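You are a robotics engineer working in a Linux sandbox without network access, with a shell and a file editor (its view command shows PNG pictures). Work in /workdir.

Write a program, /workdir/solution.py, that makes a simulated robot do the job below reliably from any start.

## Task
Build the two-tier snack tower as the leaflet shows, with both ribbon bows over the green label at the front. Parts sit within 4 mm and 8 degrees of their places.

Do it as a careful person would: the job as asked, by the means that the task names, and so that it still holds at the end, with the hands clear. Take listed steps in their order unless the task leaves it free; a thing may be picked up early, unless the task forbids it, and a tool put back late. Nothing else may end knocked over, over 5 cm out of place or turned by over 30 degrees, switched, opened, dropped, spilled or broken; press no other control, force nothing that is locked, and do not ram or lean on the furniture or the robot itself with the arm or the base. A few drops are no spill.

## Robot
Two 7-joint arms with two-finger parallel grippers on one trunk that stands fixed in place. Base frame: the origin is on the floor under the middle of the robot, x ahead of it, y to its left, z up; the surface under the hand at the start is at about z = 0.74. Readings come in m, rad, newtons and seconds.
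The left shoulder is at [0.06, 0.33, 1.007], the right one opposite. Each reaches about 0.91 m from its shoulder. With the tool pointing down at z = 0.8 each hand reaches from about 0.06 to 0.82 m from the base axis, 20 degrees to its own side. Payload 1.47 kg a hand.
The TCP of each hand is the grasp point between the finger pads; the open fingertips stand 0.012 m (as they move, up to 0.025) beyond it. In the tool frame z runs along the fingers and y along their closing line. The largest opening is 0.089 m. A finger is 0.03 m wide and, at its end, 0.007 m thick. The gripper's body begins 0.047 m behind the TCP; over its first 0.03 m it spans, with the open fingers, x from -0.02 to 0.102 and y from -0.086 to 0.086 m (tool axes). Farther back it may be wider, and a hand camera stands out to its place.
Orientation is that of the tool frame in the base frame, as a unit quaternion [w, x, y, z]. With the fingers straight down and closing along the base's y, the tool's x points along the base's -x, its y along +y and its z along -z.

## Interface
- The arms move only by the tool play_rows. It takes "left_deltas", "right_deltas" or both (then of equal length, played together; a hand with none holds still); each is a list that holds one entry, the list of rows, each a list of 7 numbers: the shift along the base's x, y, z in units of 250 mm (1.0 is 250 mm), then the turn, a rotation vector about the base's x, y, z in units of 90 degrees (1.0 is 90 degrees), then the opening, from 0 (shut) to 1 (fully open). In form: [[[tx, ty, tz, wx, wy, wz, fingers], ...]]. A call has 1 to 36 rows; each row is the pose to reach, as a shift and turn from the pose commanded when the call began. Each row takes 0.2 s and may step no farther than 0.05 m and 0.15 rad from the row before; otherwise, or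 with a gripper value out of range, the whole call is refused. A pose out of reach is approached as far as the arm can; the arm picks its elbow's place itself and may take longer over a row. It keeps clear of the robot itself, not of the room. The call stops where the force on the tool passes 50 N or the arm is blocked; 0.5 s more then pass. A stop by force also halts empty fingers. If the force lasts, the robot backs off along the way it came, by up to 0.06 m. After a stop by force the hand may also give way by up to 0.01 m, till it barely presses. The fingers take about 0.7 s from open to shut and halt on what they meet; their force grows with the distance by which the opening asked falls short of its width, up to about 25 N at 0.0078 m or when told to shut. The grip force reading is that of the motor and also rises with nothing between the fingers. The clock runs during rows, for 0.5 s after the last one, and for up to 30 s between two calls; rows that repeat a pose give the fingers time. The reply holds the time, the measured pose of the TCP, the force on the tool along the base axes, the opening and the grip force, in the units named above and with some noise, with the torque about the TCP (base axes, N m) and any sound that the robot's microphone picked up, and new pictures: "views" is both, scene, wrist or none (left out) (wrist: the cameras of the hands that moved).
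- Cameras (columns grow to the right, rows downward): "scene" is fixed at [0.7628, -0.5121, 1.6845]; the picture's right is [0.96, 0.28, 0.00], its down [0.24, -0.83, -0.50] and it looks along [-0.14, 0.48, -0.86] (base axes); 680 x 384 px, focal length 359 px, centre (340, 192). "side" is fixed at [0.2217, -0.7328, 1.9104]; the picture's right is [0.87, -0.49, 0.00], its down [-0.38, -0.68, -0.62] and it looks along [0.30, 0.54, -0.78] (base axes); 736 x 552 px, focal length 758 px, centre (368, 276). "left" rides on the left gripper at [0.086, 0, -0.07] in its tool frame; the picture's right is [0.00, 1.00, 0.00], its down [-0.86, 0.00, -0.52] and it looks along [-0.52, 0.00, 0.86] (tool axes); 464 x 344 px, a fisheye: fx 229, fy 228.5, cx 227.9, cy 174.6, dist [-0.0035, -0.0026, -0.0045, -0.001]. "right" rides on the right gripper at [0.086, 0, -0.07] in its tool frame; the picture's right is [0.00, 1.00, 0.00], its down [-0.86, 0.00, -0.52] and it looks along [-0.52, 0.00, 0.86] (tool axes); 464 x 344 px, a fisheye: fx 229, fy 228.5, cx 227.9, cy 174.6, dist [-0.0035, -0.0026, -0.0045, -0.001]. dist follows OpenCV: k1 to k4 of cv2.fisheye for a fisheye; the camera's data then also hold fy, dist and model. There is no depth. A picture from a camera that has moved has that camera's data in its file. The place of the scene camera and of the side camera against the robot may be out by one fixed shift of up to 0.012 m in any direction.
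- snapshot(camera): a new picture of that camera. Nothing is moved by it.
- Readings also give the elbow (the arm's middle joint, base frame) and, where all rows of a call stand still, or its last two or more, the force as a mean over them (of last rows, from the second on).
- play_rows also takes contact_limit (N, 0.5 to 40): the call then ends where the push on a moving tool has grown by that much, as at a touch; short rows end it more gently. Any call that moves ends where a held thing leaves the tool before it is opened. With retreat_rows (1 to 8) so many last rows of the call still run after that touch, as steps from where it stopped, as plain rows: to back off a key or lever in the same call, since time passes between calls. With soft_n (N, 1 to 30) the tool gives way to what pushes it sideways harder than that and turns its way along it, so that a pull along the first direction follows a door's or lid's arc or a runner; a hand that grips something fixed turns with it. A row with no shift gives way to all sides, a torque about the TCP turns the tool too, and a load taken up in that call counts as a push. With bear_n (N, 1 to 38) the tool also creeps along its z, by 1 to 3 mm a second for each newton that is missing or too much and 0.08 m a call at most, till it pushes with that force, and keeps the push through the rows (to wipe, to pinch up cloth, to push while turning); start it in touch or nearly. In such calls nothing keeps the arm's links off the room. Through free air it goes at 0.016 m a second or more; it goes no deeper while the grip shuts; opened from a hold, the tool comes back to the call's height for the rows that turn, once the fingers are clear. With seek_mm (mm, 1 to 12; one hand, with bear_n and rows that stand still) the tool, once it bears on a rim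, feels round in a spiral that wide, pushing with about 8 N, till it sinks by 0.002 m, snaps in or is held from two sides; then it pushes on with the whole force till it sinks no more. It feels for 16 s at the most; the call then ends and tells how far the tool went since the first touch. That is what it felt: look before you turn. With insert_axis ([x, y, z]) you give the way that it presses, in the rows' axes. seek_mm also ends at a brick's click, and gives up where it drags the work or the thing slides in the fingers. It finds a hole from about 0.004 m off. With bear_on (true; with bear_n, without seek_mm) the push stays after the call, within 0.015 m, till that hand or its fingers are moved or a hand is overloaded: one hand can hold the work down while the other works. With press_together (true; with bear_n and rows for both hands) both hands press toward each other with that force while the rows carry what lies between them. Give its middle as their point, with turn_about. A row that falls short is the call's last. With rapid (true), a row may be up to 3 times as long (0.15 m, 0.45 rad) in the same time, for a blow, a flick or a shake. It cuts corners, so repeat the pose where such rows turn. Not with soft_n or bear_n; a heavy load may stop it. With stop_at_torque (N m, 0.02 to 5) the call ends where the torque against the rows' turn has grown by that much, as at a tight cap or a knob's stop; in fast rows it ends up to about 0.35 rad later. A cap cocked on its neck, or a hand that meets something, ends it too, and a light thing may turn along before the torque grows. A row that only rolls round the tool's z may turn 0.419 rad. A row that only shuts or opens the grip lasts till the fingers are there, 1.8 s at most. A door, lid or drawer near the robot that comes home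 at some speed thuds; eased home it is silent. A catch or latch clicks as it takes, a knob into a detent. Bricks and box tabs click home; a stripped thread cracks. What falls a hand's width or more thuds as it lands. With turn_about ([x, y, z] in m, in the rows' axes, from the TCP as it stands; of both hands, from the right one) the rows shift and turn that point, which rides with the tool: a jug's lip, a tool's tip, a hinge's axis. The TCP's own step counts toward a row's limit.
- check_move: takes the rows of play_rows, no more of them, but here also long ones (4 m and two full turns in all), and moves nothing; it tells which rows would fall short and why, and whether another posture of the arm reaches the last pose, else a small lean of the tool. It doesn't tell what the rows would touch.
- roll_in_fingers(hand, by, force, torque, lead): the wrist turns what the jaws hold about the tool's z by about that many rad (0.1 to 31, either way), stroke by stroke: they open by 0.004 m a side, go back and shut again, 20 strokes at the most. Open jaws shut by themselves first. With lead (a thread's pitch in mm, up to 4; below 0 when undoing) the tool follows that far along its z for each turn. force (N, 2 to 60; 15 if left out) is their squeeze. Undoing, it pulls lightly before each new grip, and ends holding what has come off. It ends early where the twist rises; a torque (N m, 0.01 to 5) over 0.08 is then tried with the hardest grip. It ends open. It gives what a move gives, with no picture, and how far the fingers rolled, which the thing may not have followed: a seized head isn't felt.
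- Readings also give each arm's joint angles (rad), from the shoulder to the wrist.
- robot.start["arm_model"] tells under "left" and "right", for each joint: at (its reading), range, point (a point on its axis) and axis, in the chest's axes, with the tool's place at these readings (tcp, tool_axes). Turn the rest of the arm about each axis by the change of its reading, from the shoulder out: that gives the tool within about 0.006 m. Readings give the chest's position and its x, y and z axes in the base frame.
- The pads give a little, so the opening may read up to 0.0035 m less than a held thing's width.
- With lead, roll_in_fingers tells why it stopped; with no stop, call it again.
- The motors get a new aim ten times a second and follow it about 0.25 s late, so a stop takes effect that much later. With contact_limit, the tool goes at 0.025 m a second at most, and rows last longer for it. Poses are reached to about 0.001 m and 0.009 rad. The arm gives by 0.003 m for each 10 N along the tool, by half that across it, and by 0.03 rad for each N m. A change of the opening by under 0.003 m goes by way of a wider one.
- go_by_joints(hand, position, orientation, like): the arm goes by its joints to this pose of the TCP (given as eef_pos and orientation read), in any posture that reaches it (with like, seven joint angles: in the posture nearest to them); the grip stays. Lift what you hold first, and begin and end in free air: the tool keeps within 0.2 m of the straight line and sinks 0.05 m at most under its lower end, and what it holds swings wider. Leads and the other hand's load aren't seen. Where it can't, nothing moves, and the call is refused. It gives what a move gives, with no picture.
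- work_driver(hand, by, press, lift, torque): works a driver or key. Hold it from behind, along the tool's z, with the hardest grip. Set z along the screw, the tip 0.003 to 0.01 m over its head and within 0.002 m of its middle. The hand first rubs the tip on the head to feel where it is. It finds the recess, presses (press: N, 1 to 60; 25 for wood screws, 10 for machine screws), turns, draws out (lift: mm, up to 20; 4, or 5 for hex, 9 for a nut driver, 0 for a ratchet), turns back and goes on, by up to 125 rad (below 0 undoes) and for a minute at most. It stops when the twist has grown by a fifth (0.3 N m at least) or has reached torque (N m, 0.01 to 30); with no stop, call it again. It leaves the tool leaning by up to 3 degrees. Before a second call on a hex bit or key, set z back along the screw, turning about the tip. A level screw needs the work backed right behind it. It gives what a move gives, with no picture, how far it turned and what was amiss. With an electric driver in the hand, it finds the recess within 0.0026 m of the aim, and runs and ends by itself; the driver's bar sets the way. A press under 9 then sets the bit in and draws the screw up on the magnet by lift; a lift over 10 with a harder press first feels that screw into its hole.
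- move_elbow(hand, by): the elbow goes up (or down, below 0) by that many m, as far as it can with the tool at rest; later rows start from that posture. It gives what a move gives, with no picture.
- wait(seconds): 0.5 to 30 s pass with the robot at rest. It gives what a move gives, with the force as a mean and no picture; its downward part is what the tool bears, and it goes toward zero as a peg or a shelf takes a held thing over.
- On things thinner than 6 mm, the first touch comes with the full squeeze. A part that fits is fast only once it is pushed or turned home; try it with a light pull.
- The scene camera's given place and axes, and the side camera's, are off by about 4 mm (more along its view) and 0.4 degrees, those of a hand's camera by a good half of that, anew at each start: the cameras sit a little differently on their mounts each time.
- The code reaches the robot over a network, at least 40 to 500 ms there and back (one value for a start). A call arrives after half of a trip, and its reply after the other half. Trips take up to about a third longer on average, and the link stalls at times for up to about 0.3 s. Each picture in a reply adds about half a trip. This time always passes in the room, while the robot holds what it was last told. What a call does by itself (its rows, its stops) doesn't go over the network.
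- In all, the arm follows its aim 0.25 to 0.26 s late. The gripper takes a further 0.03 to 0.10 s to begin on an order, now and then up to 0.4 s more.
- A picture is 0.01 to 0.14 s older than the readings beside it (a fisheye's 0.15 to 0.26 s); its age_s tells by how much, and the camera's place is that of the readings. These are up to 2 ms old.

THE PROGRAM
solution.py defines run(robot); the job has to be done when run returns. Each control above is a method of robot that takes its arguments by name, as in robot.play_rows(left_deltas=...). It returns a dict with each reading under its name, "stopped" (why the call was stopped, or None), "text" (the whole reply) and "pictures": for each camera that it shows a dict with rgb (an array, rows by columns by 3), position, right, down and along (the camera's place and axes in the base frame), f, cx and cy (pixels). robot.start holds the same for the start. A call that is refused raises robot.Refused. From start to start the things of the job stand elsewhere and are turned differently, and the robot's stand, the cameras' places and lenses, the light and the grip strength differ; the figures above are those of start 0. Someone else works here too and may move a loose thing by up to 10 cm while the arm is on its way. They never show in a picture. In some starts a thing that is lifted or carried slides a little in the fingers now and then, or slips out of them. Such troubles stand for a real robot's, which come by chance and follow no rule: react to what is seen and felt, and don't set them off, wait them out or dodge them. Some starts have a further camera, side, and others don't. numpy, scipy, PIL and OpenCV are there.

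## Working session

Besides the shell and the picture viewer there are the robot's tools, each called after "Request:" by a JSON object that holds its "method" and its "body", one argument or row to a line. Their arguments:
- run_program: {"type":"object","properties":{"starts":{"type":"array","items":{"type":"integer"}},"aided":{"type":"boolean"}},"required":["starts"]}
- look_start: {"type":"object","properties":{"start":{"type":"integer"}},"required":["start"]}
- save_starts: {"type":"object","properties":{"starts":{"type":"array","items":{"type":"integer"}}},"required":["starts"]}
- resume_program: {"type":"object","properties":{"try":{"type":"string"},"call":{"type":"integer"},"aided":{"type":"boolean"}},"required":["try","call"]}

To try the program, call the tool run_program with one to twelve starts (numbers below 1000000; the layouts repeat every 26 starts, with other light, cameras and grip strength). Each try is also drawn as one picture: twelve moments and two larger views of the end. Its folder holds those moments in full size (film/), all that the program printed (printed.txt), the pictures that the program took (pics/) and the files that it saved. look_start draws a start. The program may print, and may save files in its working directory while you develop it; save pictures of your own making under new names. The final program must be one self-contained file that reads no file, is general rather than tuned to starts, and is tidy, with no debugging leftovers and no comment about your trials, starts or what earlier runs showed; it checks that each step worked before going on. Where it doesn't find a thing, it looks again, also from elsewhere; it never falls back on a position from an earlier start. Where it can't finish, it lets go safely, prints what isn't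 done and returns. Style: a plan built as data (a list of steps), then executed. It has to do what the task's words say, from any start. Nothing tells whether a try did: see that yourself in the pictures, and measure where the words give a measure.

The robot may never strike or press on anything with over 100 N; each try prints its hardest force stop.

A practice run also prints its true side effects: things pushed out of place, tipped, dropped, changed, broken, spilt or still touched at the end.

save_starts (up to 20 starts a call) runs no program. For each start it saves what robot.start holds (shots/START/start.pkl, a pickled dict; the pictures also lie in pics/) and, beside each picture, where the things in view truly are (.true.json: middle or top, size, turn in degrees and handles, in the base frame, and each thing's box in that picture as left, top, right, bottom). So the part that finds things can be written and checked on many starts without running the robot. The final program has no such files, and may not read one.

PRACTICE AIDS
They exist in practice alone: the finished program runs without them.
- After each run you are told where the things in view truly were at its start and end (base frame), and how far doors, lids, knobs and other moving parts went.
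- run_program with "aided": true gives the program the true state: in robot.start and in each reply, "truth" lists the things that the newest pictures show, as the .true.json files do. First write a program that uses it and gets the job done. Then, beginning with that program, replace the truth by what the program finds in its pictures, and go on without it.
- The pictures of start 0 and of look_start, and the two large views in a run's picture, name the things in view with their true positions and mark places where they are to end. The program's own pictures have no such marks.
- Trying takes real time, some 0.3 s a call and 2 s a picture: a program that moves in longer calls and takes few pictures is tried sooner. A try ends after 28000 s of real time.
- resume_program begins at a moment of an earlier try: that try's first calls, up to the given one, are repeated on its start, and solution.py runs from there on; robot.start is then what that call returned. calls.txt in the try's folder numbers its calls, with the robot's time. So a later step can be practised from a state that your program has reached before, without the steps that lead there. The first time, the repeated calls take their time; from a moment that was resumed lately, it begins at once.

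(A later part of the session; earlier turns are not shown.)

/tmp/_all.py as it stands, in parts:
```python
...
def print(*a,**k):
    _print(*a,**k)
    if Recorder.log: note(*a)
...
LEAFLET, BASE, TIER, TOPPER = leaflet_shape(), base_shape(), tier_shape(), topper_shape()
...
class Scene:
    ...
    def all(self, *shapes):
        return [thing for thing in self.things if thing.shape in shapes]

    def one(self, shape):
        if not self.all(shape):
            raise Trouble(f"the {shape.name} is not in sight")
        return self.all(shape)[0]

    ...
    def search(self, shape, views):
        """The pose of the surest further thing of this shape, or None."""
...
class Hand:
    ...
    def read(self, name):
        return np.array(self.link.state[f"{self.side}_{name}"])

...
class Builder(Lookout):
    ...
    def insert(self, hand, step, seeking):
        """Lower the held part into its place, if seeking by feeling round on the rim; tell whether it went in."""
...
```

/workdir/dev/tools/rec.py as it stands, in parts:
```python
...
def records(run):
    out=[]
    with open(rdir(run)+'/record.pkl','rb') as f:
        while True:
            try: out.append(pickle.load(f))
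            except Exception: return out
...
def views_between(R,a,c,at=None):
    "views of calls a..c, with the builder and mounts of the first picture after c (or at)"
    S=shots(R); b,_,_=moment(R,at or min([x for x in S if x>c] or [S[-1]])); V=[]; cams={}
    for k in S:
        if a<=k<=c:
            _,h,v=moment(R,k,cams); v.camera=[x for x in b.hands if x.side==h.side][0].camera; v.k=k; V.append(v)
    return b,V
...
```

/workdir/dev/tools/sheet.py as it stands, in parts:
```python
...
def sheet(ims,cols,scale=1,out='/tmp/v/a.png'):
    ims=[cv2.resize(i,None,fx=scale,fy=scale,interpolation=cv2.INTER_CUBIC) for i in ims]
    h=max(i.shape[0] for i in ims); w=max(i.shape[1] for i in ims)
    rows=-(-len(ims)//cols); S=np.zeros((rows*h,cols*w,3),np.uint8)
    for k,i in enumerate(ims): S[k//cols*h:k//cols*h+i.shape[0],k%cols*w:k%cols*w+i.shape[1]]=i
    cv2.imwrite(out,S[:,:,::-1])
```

View /tmp/v/a.png

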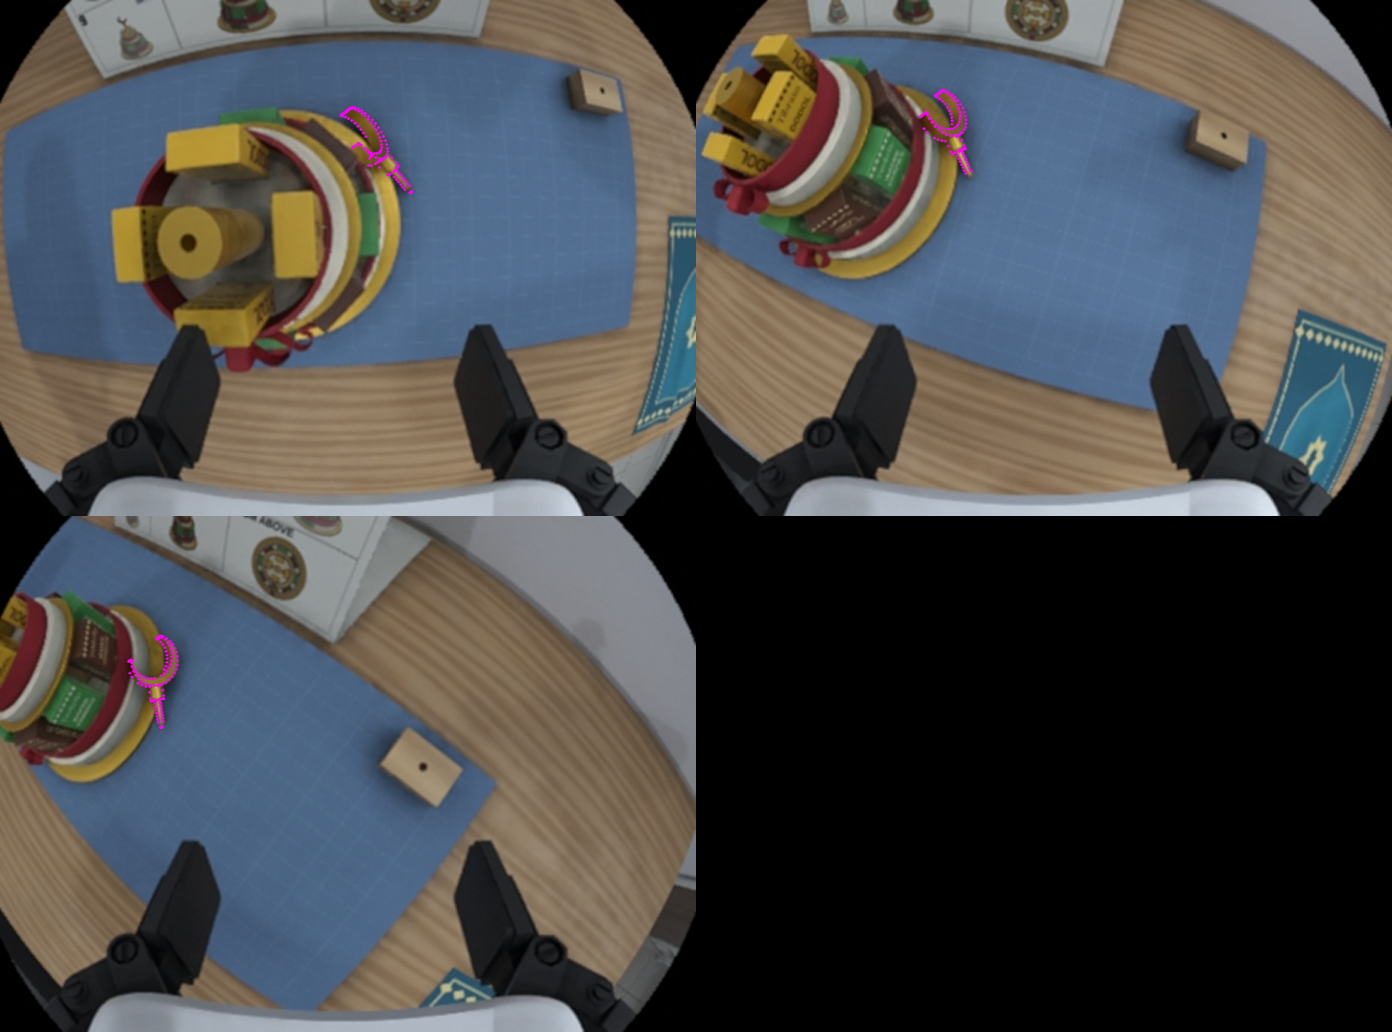

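```bash
cd /workdir/dev; cat tools/sab.sh; cat p1_geometry.py | sed -n 1,133p; grep -n "HOUSING\|def fingers\|FINGER_HALF\|POINTING_DOWN =" -A3 p2_robot.py | head -60
```

```text
cd /workdir/dev; ./build.sh; sed -i "s/^SABOTAGE=\[\]/SABOTAGE=[$1]/" ../solution.py; grep -n "^SABOTAGE" ../solution.py
"""Builds the two-tier snack tower of the leaflet.

The hand cameras find every part by fitting its shape to the pictures. PLAN lists the
leaflet's steps; each one picks a part, measures how it sits in the fingers, sets it in
its place and checks the result. Lengths are in metres, and a pose is a 4 x 4 matrix in
the robot's base frame.
"""
import collections
import contextlib
import functools
import itertools
import math
from dataclasses import dataclass, field

import cv2
import numpy as np
from scipy import ndimage
from scipy.spatial.transform import Rotation

# ---------------------------------------------------------------- poses and solids

X, Y, Z = np.eye(3)


def pose(position=(0, 0, 0), axes=np.eye(3)):
    out = np.eye(4)
    out[:3, :3], out[:3, 3] = axes, position
    return out


def shift(x=0.0, y=0.0, z=0.0):
    return pose((x, y, z))


def turn(axis, degrees):
    return pose(axes=Rotation.from_rotvec(np.radians(degrees) * np.asarray(axis)).as_matrix())


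def twist(vector):
    """The pose of a shift and a rotation vector, given as six numbers."""
    return pose(vector[:3], Rotation.from_rotvec(vector[3:]).as_matrix())


def inv(frame):
    return np.linalg.inv(frame)


def apply(frame, points):
    return np.asarray(points) @ frame[:3, :3].T + frame[:3, 3]


def unit(vector):
    return vector / (np.linalg.norm(vector, axis=-1, keepdims=True) + 1e-12)


def heading(frame):
    return math.degrees(math.atan2(frame[1, 0], frame[0, 0]))


def wrap(degrees, period=360):
    return (degrees + period / 2) % period - period / 2


def apart(a, b):
    """Distance and angle in degrees between two poses."""
    cosine = (np.trace(a[:3, :3].T @ b[:3, :3]) - 1) / 2
    return np.linalg.norm(a[:3, 3] - b[:3, 3]), math.degrees(math.acos(np.clip(cosine, -1, 1)))


def solid(frame, half, disc=0.0, ball=0.0):
    """A box swept by a disc (about its z) and a ball, as a row of 17 numbers."""
    return np.r_[frame[:3, 3], frame[:3, :3].ravel(), half, disc, ball]


def block(xs, ys, zs):
    spans = np.array([xs, ys, zs], float)
    return solid(pose(spans.mean(1)), np.abs(spans[:, 1] - spans[:, 0]) / 2)


def drum(radius, bottom, top):
    return solid(shift(z=(bottom + top) / 2), (0, 0, (top - bottom) / 2), disc=radius)


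def rods(a, b, radius):
    """Capsules from the points a to the points b."""
    z = unit(b - a)
    x = unit(np.cross(z, [0.36, 0.48, 0.8]))
    out = np.zeros(a.shape[:-1] + (17,))
    out[..., :3] = (a + b) / 2
    out[..., 3:12] = np.stack([x, np.cross(z, x), z], -1).reshape(a.shape[:-1] + (9,))
    out[..., 14], out[..., 16] = np.linalg.norm(b - a, axis=-1) / 2, radius
    return out


def placed(frames, solids):
    """Solids (k, 17) carried to each of the frames (..., 4, 4)."""
    solids, frames = np.asarray(solids), np.asarray(frames)
    axes = frames[..., None, :3, :3]
    out = np.broadcast_to(solids, frames.shape[:-2] + solids.shape).copy()
    out[..., :3] = (axes @ solids[:, :3, None])[..., 0] + frames[..., None, :3, 3]
    out[..., 3:12] = (axes @ solids[:, 3:12].reshape(-1, 3, 3)).reshape(out.shape[:-1] + (9,))
    return out


def grown(solids, margin):
    return solids + margin * np.eye(17)[16]


def extent(solids, directions):
    """How far each solid reaches from its middle along each of its directions."""
    local = directions @ solids[:, 3:12].reshape(-1, 3, 3)
    return ((np.abs(local) * solids[:, None, 12:15]).sum(-1) + solids[:, None, 16]
            + solids[:, None, 15] * np.hypot(local[..., 0], local[..., 1]))


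def clearance(moving, fixed, cap=0.03):
    """For each group of solids (n, k, 17), a lower bound of its gap to the fixed ones."""
    out = np.full(len(moving), cap)
    if not len(fixed) or not moving.size:
        return out
    flat, fixed = moving.reshape(-1, 17), np.asarray(fixed)
    reach = extent(flat, np.eye(3)[None])[:, None] + extent(fixed, np.eye(3)[None]) + cap
    i, j = np.nonzero((np.abs(flat[:, None, :3] - fixed[:, :3]) < reach).all(-1))
    a, b = flat[i], fixed[j]
    line = b[:, None, :3] - a[:, None, :3]
    ax, bx = (s[:, 3:12].reshape(-1, 3, 3).swapaxes(1, 2) for s in (a, b))
    crossed = np.cross(ax[:, :, None], bx[:, None]).reshape(-1, 9, 3)
    directions = unit(np.concatenate([ax, bx, crossed, line, line * [1, 1, 0]], 1) + 1e-7 * X)
    gaps = np.abs((directions * line).sum(-1)) - extent(a, directions) - extent(b, directions)
    np.minimum.at(out, i // moving.shape[1], gaps.max(1))
    return out


4:FINGER_HALF = 0.016
5-UPPER_ARM = np.array([0.0525, 0.0, 0.293])
6-FOREARM = np.array([-0.0775, 0.0, 0.3425])
7-WRIST = np.array([-0.076, 0.0, 0.2468])
8:POINTING_DOWN = turn(X, 180)
9-LENS = pose((0.0862, 0, -0.0708), np.array([[0, 1, 0], [-0.8556, 0, -0.5176], [-0.5176, 0, 0.8556]]).T)
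10-POLE = solid(shift(-0.05, 0, 1.3), (0, 0, 0.6), disc=0.05)
11:HOUSING = [
12-    block((-0.031, 0.031), (-0.053, 0.053), (-0.090, -0.045)),
13-    block((-0.039, 0.039), (-0.053, 0.053), (-0.185, -0.090)),
14-    block((-0.060, -0.030), (-0.018, 0.018), (-0.120, -0.077)),
--
25:def fingers(opening, shut=None):
26-    """The solids that the fingers sweep between two openings."""
27-    shut = opening if shut is None else shut
28-    tip, back = fingertip(shut), fingertip(opening)
--
31:    return [block((-FINGER_HALF, FINGER_HALF), (side * shut / 2, side * (opening / 2 + thick)), (low, high))
32-            for side in (-1, 1) for thick, low, high in bands]
33-
34-
```

```bash
cd /workdir/dev; cat p0_debug.py; cat tools/ed.py; ls tools; sed -n 45,133p p2_robot.py
```

```text
import pickle as _pk, time as _tm
SABOTAGE=[]
def note(*a):
    import numpy as np
    f=lambda x: np.array2string(x,precision=(4 if np.abs(x).max()<1.2 and x.size==3 and abs(x[2])>.5 else 2) if np.abs(x).max()>.05 else 4,suppress_small=True,separator=' ') if isinstance(x,np.ndarray) and x.ndim else (f'{float(x):.3g}' if isinstance(x,(float,np.floating,np.ndarray)) else str(x))
    _print(f'[{Recorder.count}]',*map(f,a),flush=True,file=Recorder.log)
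_print=print
def print(*a,**k):
    _print(*a,**k)
    if Recorder.log: note(*a)
class Recorder:
    log=None; count=0; builder=None; enabled=True; truths=[]
    def __init__(s,robot):
        if Recorder.enabled: Recorder.log=open('notes.txt','w')
        s.robot=robot; s.start=robot.start; s.Refused=robot.Refused; s.f=open('record.pkl','wb') if Recorder.enabled else None; s.save('start',{},robot.start)
    def save(s,name,args,r):
        import cv2
        if not s.f: return
        r=dict(r)
        b=Recorder.builder
        if r.get('truth') and r.get('pictures'): Recorder.truths.append(r['truth'])
        if b and r.get('pictures'):
            r['_state']=dict(mat=b.scene.mat,things=[(t.shape.name,t.frame,t.step and PLAN.index(t.step)-1) for t in b.scene.things],
                hands={h.side:(h.camera.mount,h.held and (h.held.shape.name,h.held.frame)) for h in b.hands})
        if r.get('pictures'): r['pictures']={k:{**p,'rgb':cv2.imencode('.png',p['rgb'])[1]} for k,p in r['pictures'].items()}
        _pk.dump((name,args,r),s.f); s.f.flush()
    def sabotage(s,args):
        import numpy as np
        if 'victims' not in s.__dict__:
            s.rng=np.random.default_rng(int(s.start['pictures']['scene']['rgb'].astype(int).sum())); s.busy=False
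            s.victims=[{x.name:x for x in STOCK}[n] for n in s.rng.choice(SABOTAGE,4,replace=False)]; s.judged=[]; note('VICTIMS',[v.name for v in s.victims])
        b=Recorder.builder; h=[h for h in b.hands if h.side==args['hand']][0]
        if s.busy or not h.held or h.held.shape not in s.victims or any(h.held is x for x in s.judged): return None
        if np.linalg.norm((np.array(args['position'])-b.scene.one(BASE).middle)[:2])>.14: return None
        s.judged.append(h.held)
        if h.held.shape in SNACKS and s.rng.random()<.4: return None
        s.victims.remove(h.held.shape); s.busy=True
        like=np.array(args['like']); back=s.rng.choice([0,0.01,.025,.05,.09])
        J=np.linspace(like,h.joints,60); T=h.arm.forward(J)[0]; i=int(np.argmax(np.linalg.norm(T[:,:3,3]-T[0,:3,3],axis=1)>=back))
        try: s.go_by_joints(hand=h.side,position=T[i,:3,3].tolist(),orientation=np.roll(Rotation.from_matrix(T[i,:3,:3]).as_quat(),1).tolist(),like=J[i].tolist())
        except s.Refused: s.busy=False; return None
        note('DROP',h.held.shape.name,back,apply(T[i]@h.held.frame,h.held.shape.middle))
        s.play_rows(**{h.side+'_deltas':[[[0]*6+[min(1,(h.width+.025)/.089)]]*3]}); r=s.play_rows(**{h.side+'_deltas':[[[0]*7]*3]}); s.busy=False
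        return {**r,'stopped':'the held thing left the tool'}
    def __getattr__(s,name):
        def call(**args):
            if SABOTAGE and name=='go_by_joints' and (r:=s.sabotage(args)): return r
            Recorder.count+=1
            if SABOTAGE and Recorder.count>1050: raise RuntimeError('too long')
            try: r=getattr(s.robot,name)(**args)
            except s.Refused as e:
                s.save(name,args,{'refused':str(e)}); raise
            s.save(name,args,r)
            for l in str(r.get('text','')).split('\n'):
                if 'sound' in l.lower() or 'thud' in l: note('SOUND',l[:100])
            return r
        return call
def audit(b):
    if Recorder.truths:
        seen={(t['name'],round(t['centre'][0],2),round(t['centre'][1],2)):t for tr in Recorder.truths[-3:] for t in tr}
        note('TRUTH',len(seen),[(k,t['tilt']) for k,t in seen.items() if t['tilt']>2])
    note('cpu',_tm.process_time(),'clock',b.link.state['clock'])
def sub(f,a,b):
    f='/workdir/dev/'+[x for x in __import__('os').listdir('/workdir/dev') if x.startswith(f) and x.endswith('.py')][0]
    s=open(f).read(); assert s.count(a)==1,(f,s.count(a),a[:80]); open(f,'w').write(s.replace(a,b))
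def cut(f,a,b,new):
    "replace from the start of a up to (not including) b"
    f='/workdir/dev/'+[x for x in __import__('os').listdir('/workdir/dev') if x.startswith(f) and x.endswith('.py')][0]
    s=open(f).read(); assert s.count(a)==1,(f,s.count(a),a[:80]); i=s.index(a); j=s.index(b,i+1) if b else len(s); open(f,'w').write(s[:i]+new+s[j:])
after.sh
collect.py
ed.py
ends.py
exp1.py
exp2.py
fake.py
heldshow.py
heldtest.py
leaf.pkl
moves.py
rec.py
resume.py
runfake.sh
runscene.sh
sab.sh
scan.py
scenetest.py
sheet.py
sum.py
sum.sh
surveytest.py
t1.py
t10.py
t2.py
t3.py
t4.py
t5.py
t9.py
class Arm:
    """Kinematics of one arm."""

    def __init__(self, start, side):
        model = start["arm_model"][side]
        self.shoulder = np.array(start["chest position"]) + model["point"][0]
        self.signs = np.where(np.arange(7) % 2, 1.0, np.sign(model["axis"][0][2]))
        self.low, self.high = np.array(model["range"]).T
        self.foot = solid(pose(self.shoulder - 0.1 * Z), (0, 0, 0.18), disc=0.095)

    def forward(self, joints):
        """Tool poses and the solids of the links at joint angles (n, 7)."""
        q = np.asarray(joints) * self.signs
        upper = about(2, q[:, 0]) @ about(1, q[:, 1]) @ about(2, q[:, 2])
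        fore = upper @ about(1, q[:, 3])
        hand = fore @ about(2, q[:, 4]) @ about(1, q[:, 5])
        elbow = self.shoulder + upper @ UPPER_ARM
        wrist = elbow + fore @ FOREARM
        tools = np.tile(np.eye(4), (len(q), 1, 1))
        tools[:, :3, :3], tools[:, :3, 3] = hand @ about(2, q[:, 6] + np.pi), wrist + hand @ WRIST
        bend = elbow + fore @ (FOREARM * X)
        links = [rods(np.broadcast_to(self.shoulder, elbow.shape), elbow, 0.08),
                 rods(elbow, bend, 0.08), rods(bend, wrist - 0.03 * fore[..., 2], 0.055),
                 rods(wrist - 0.035 * hand[..., 1], wrist + 0.035 * hand[..., 1], 0.055),
                 rods(wrist, wrist + hand @ (WRIST * [1, 0, 0.12]), 0.048)]
        return tools, np.stack(links, 1)

    def agility(self, joints):
        """For postures (n, 7): the least that the tool moves for a radian of the joints; zero at a singularity."""
        tools = self.forward((joints[:, None] + 1e-4 * np.eye(8, 7)).reshape(-1, 7))[0].reshape(-1, 8, 4, 4)
        changes = (tools[:, :7, :3] - tools[:, 7:, :3]) * [0.21, 0.21, 0.21, 1] / 1e-4
        return np.linalg.svd(changes.reshape(-1, 7, 12), compute_uv=False)[:, 5]

    def postures(self, tools, last):
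        """The postures, and their costs, that reach tool poses (n, 4, 4) at last-joint angles (n, k)."""
        hand = tools[:, None, :3, :3] @ about(2, -last - np.pi)
        line = tools[:, None, :3, 3] - hand @ WRIST - self.shoulder
        length = np.linalg.norm(line, axis=-1)
        a, b = np.linalg.norm(UPPER_ARM), np.linalg.norm(FOREARM)
        fold = np.arccos(np.clip((length ** 2 - a * a - b * b) / (2 * a * b), -1, 1))
        elbow = fold + math.atan2(UPPER_ARM[0], UPPER_ARM[2]) - math.atan2(FOREARM[0], FOREARM[2])
        seen = unit(about(1, -elbow) @ UPPER_ARM + FOREARM)
        line, pivot = unit(line), hand[..., 1]
        slant = (line * pivot).sum(-1)
        first = unit(pivot - slant[..., None] * line)
        cosine = -seen[..., 2] * slant / (seen[..., 0] * np.sqrt(1 - slant ** 2) + 1e-12)
        found, costs = [], []
        for sign in (1, -1):
            sine = sign * np.sqrt(np.clip(1 - cosine ** 2, 0, 1))
            across = np.clip(cosine, -1, 1)[..., None] * first + sine[..., None] * np.cross(line, first)
            z = seen[..., 2:] * line + seen[..., :1] * across
            x = seen[..., :1] * line - seen[..., 2:] * across
            fore = np.stack([x, np.cross(z, x), z], -1)
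            upper, rest = fore @ about(1, -elbow), fore.swapaxes(-1, -2) @ hand
            lean = np.where(upper[..., 2, 0] > 0, -1.0, 1.0)
            q = np.stack([np.arctan2(lean * upper[..., 1, 2], lean * upper[..., 0, 2]),
                          lean * np.arccos(np.clip(upper[..., 2, 2], -1, 1)),
                          np.arctan2(lean * upper[..., 2, 1], -lean * upper[..., 2, 0]), elbow,
                          np.arctan2(-rest[..., 0, 1], rest[..., 1, 1]),
                          np.arctan2(-rest[..., 2, 0], rest[..., 2, 2]),
                          last], -1) * self.signs
            level = unit(np.cross(Z, line))
            swivel = np.arccos(np.clip((fore[..., 1] * level).sum(-1), -1, 1))
            valid = ((np.abs(cosine) <= 1) & (length < a + b - 0.002) & (length > 0.2) & (swivel < 1.0)
                     & (q > self.low + 0.1).all(-1) & (q < self.high - 0.1).all(-1))
            cost = (4 * swivel ** 2 + 0.3 * q[..., 2] ** 2 + 0.15 * q[..., 4] ** 2
                    + 2 * np.clip(1 - np.abs(q[..., 5]) / 0.4, 0, 1) + (q[..., 5] < 0) * (1.2 + 0.5 * np.abs(q[..., 4]))
                    + 3 * np.clip(1 - (a + b - length) / 0.02, 0, 1) + 4 * np.clip((0.28 - length) / 0.08, 0, 1)
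                    + 3 * np.clip(np.abs(q[..., 6]) - 2.5, 0, 1))
            found.append(q)
            costs.append(np.where(valid, cost, np.inf))
        return np.concatenate(found, 1), np.concatenate(costs, 1)

    def solve(self, tools, near=None):
        """The easiest posture for each tool pose, close to `near` if given; inf cost if there is none."""
        tools = np.asarray(tools).reshape(-1, 4, 4)
        rows, middle = np.arange(len(tools)), np.zeros((len(tools), 1))
        for samples in (np.linspace(-2.9, 2.9, 81), np.linspace(-0.07, 0.07, 29)):
            q, cost = self.postures(tools, middle + samples)
            score = cost
            if near is not None:
                change = np.abs(q - np.reshape(near, (-1, 1, 7)))[..., 3:]
                cost = np.where(change.max(-1) < 1.3, cost, np.inf)
                score = cost + 3 * (change ** 2).sum(-1)
            best = score.argmin(1)
            middle = q[rows, best, 6:] * self.signs[6]
        return q[rows, best], cost[rows, best]
```

```bash
cd /workdir/dev; sed -n 14,34p p2_robot.py; for r in 022_start75 022_start54; do grep -n "DROP\|search crescent\|Trouble" ../runs/$r/notes.txt | grep -i "crescent" | head -8 | cut -c1-150; done
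```

```text
    block((-0.060, -0.030), (-0.018, 0.018), (-0.120, -0.077)),
    block((0.070, 0.112), (-0.014, 0.014), (-0.100, -0.063)),
    block((0.035, 0.080), (-0.008, 0.008), (-0.125, -0.085)),
]


def fingertip(opening):
    """How far the fingertips stand beyond the TCP."""
    return float(np.interp(opening, [0, 0.03, 0.053, 0.07, FULL_OPENING], [0.024, 0.0245, 0.022, 0.018, 0.012]))


def fingers(opening, shut=None):
    """The solids that the fingers sweep between two openings."""
    shut = opening if shut is None else shut
    tip, back = fingertip(shut), fingertip(opening)
    bands = [(0.007, tip, back - 0.014), (0.013, tip - 0.014, back - 0.042),
             (0.028, tip - 0.042, back - 0.058), (0.045, tip - 0.058, back - 0.095)]
    return [block((-FINGER_HALF, FINGER_HALF), (side * shut / 2, side * (opening / 2 + thick)), (low, high))
            for side in (-1, 1) for thick, low, high in bands]


24:[35] search crescent topper resting [ 0.7852 -0.3529  0.8013] 0.997 2.5 0.65
332:[640] DROP crescent topper 0.025 [ 0.6059 -0.0064  0.9994]
334:[642] Trouble, put the crescent in the post: the crescent topper slipped out of the fingers.
336:[649] search crescent topper resting [0.6099 0.0547 0.9099] 0.997 2.19 0.35
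338:[649] Trouble, put the crescent in the post: no grip on the crescent topper was found.
340:[657] search crescent topper leaning [0.602  0.0001 0.9148] -0.684 2.09 0.37
342:[657] Trouble, put the crescent in the post: no grip on the crescent topper was found.
349:[715] search crescent topper resting [ 0.6357 -0.0419  0.9937] 0.999 2.18 0.35
25:[37] search crescent topper resting [ 0.735  -0.5032  0.8013] 0.998 2.35 0.59
356:[683] DROP crescent topper 0.09 [ 0.6594 -0.2329  0.9917]
359:[685] Trouble, put the crescent in the post: the crescent topper slipped out of the fingers.
361:[692] search crescent topper resting [ 0.7458 -0.2288  0.7555] -0.0878 2.28 0.69
363:[692] Trouble, put the crescent in the post: no grip on the crescent topper was found.
365:[698] search crescent topper resting [ 0.7462 -0.2283  0.7547] -0.0441 2.38 0.69
367:[698] Trouble, put the crescent in the post: no grip on the crescent topper was found.
369:[704] search crescent topper resting [ 0.7461 -0.2285  0.7549] -0.0391 2.36 0.66
```

```bash
cd /workdir/dev; cat > /tmp/t122.py <<'E'
import sys; sys.path.insert(0,'/workdir/dev/tools')
from rec import *
ims=[]
for run,a,c in (('022_start75',643,649),('022_start54',686,692)):
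    R=records(run)
    b,V=views_between(R,a,c)
    f=b.scene.search(TOPPER,V) if not b.scene.all(TOPPER) else b.scene.one(TOPPER).frame
    print(f.round(3), len(V), b.scene.one(BASE).middle, b.scene.one(LEAFLET).frame[:3,3], b.scene.mat[:3,3])
    for v in V[:3]:
        im=cv2.resize(v.image,None,fx=1.2,fy=1.2,interpolation=cv2.INTER_CUBIC)
        ims.append(im)
sheet(ims,3)
E
python3 /tmp/t122.py 2>&1 | tail -20 | cut -c1-200
```

```text
[649] search crescent topper resting [0.6096 0.0547 0.9108] 0.998 2.2 0.37
[649] search crescent topper leaning [0.6112 0.059  0.9184] -0.694 2.3 0.32
[[-0.573 -0.393  0.719  0.598]
 [-0.586  0.81  -0.024  0.059]
 [-0.573 -0.435 -0.694  0.931]
 [ 0.     0.     0.     1.   ]] 3 [0.5857 0.0115 0.7806] [ 0.847  -0.0197  0.74  ] [ 0.6658 -0.0072  0.74  ]
[692] search crescent topper resting [ 0.7458 -0.2287  0.7554] -0.0881 2.27 0.69
[[ 0.089 -0.153  0.984  0.728]
 [-0.001 -0.988 -0.153 -0.226]
 [ 0.996  0.013 -0.088  0.757]
 [ 0.     0.     0.     1.   ]] 3 [ 0.5959 -0.1601  0.7809] [ 0.7944 -0.1605  0.74  ] [ 0.6183 -0.1605  0.74  ]
```

View /tmp/v/a.png

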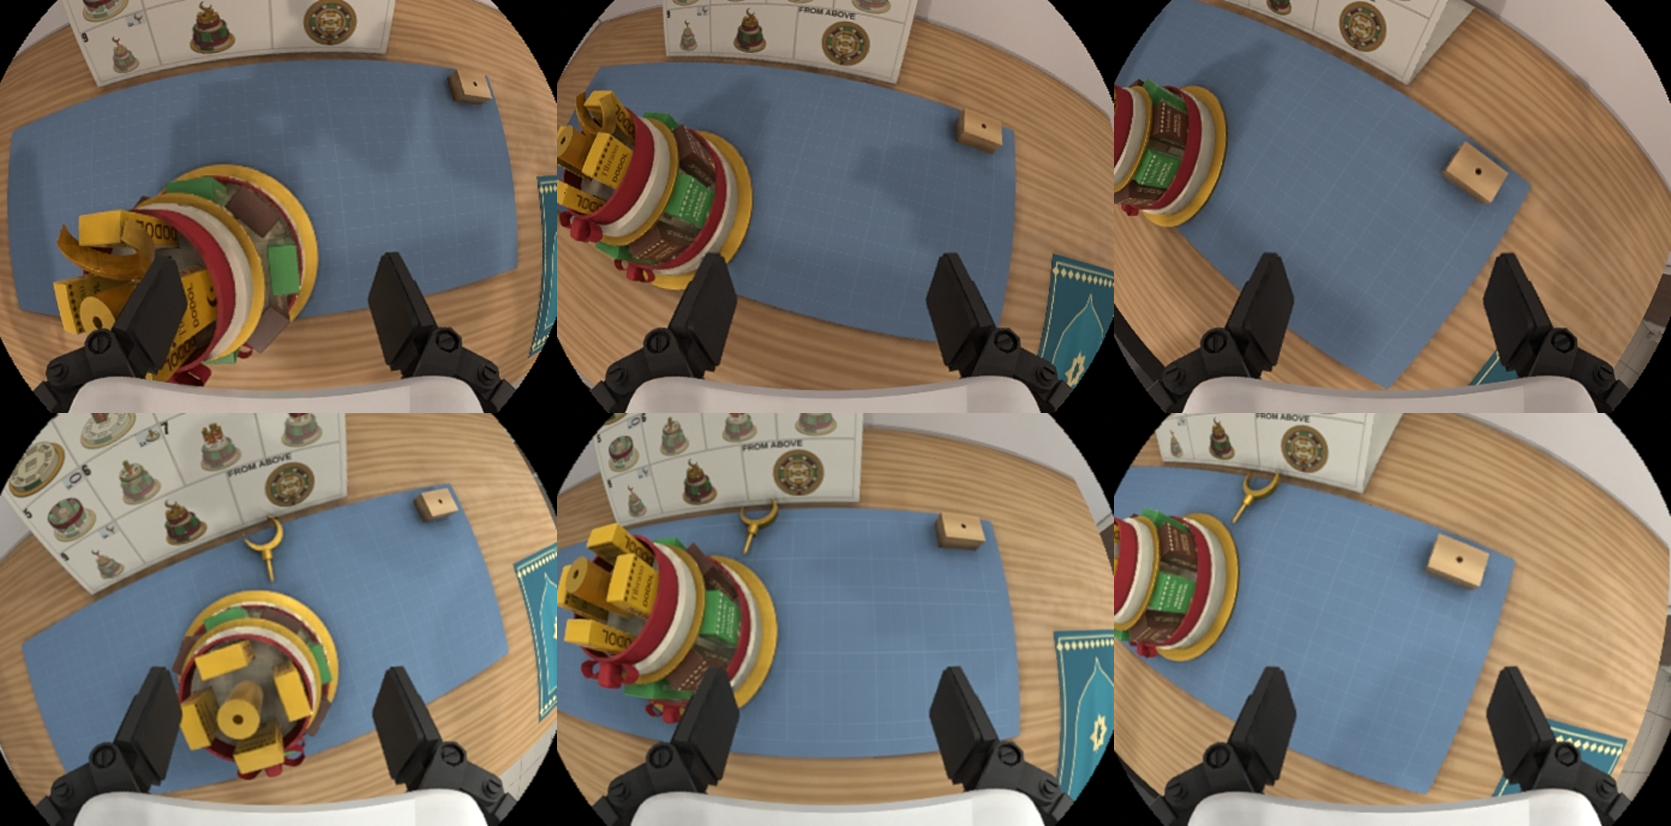

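```bash
cd /workdir/dev; cat > /tmp/t123.py <<'E'
import sys,re; sys.path.insert(0,'/workdir/dev/tools')
from rec import *
n=0
for d in sorted(glob.glob('/workdir/runs/0*')):
    try: L=open(d+'/notes.txt').read().split('\n')
    except Exception: continue
    if any('VICTIMS' in l for l in L): continue
    n+=1
    ev=[l for l in L if 'slipped out' in l]
    if not ev: continue
    R=records(os.path.basename(d))
    for l in ev:
        k=int(re.match(r'\[(\d+)\]',l)[1])
        if k>=len(R): continue
        name,args,r=R[k]
        side=args.get('hand') or ('left' if 'left_deltas' in args else 'right')
        S=[x for x in range(k) if '_state' in R[x][2]]
        base=[f for nm,f,i in R[S[-1]][2]['_state']['things'] if nm=='base']
        p=np.array(r[side+'_eef_pos']); 
        g=max(x for x in range(k) if R[x][2].get(side+'_gripper_width',0)>0 and x>0 and R[x][0]=='play_rows' and (R[x][1].get(side+'_deltas') or [[[1]]])[0][0][-1]>0)
        print(os.path.basename(d),k,name[:6],re.search(r'the ([a-z ]+) slipped',l.split(':')[-1])[1],'r=%.2f z=%.2f'%(np.linalg.norm((p-base[0][:3,3])[:2]) if base else -1,p[2]),'dt=%.1f'%(r['clock']-R[g+1][2]['clock']), 'OK' if any('is built' in x for x in L) else 'FAIL')
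print(n)
E
python3 /tmp/t123.py 2>&1 | tail -50 | cut -c1-200
```

```text
016_start45 68 play_r card column r=0.22 z=0.96 dt=3.8 FAIL
016_start45 162 go_by_ green pack r=0.07 z=0.97 dt=4.5 FAIL
016_start45 337 go_by_ brown pack r=0.09 z=0.97 dt=5.5 FAIL
016_start55 403 go_by_ brown pack r=0.27 z=0.98 dt=8.3 OK
016_start57 90 go_by_ green pack r=0.16 z=0.96 dt=5.9 FAIL
019_start27 278 play_r upper tier r=0.19 z=0.96 dt=3.1 OK
019_start49 182 go_by_ brown pack r=0.10 z=0.96 dt=5.4 OK
020_start39 390 play_r toffee bar r=0.38 z=0.94 dt=3.1 OK
020_start39 450 go_by_ toffee bar r=0.22 z=0.98 dt=6.5 OK
020_start46 68 play_r card column r=0.21 z=0.86 dt=14.4 OK
020_start46 222 go_by_ brown pack r=0.07 z=0.96 dt=6.3 OK
023_start105 189 go_by_ brown pack r=0.18 z=0.97 dt=5.9 OK
023_start107 312 go_by_ brown pack r=0.23 z=0.95 dt=7.9 OK
023_start107 415 go_by_ brown pack r=0.07 z=0.97 dt=5.3 OK
024_start107 108 play_r green pack r=0.26 z=0.96 dt=3.2 OK
024_start107 618 go_by_ small hoop r=0.07 z=1.05 dt=4.9 OK
024_start118 321 go_by_ toffee bar r=0.04 z=1.03 dt=7.0 OK
024_start119 350 go_by_ toffee bar r=0.15 z=0.95 dt=5.6 OK
024_start120 323 play_r upper tier r=0.21 z=0.96 dt=3.9 OK
024_start121 394 go_by_ toffee bar r=0.23 z=0.94 dt=4.2 FAIL
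024_start121 466 go_by_ crescent topper r=0.00 z=1.04 dt=5.4 FAIL
52
```

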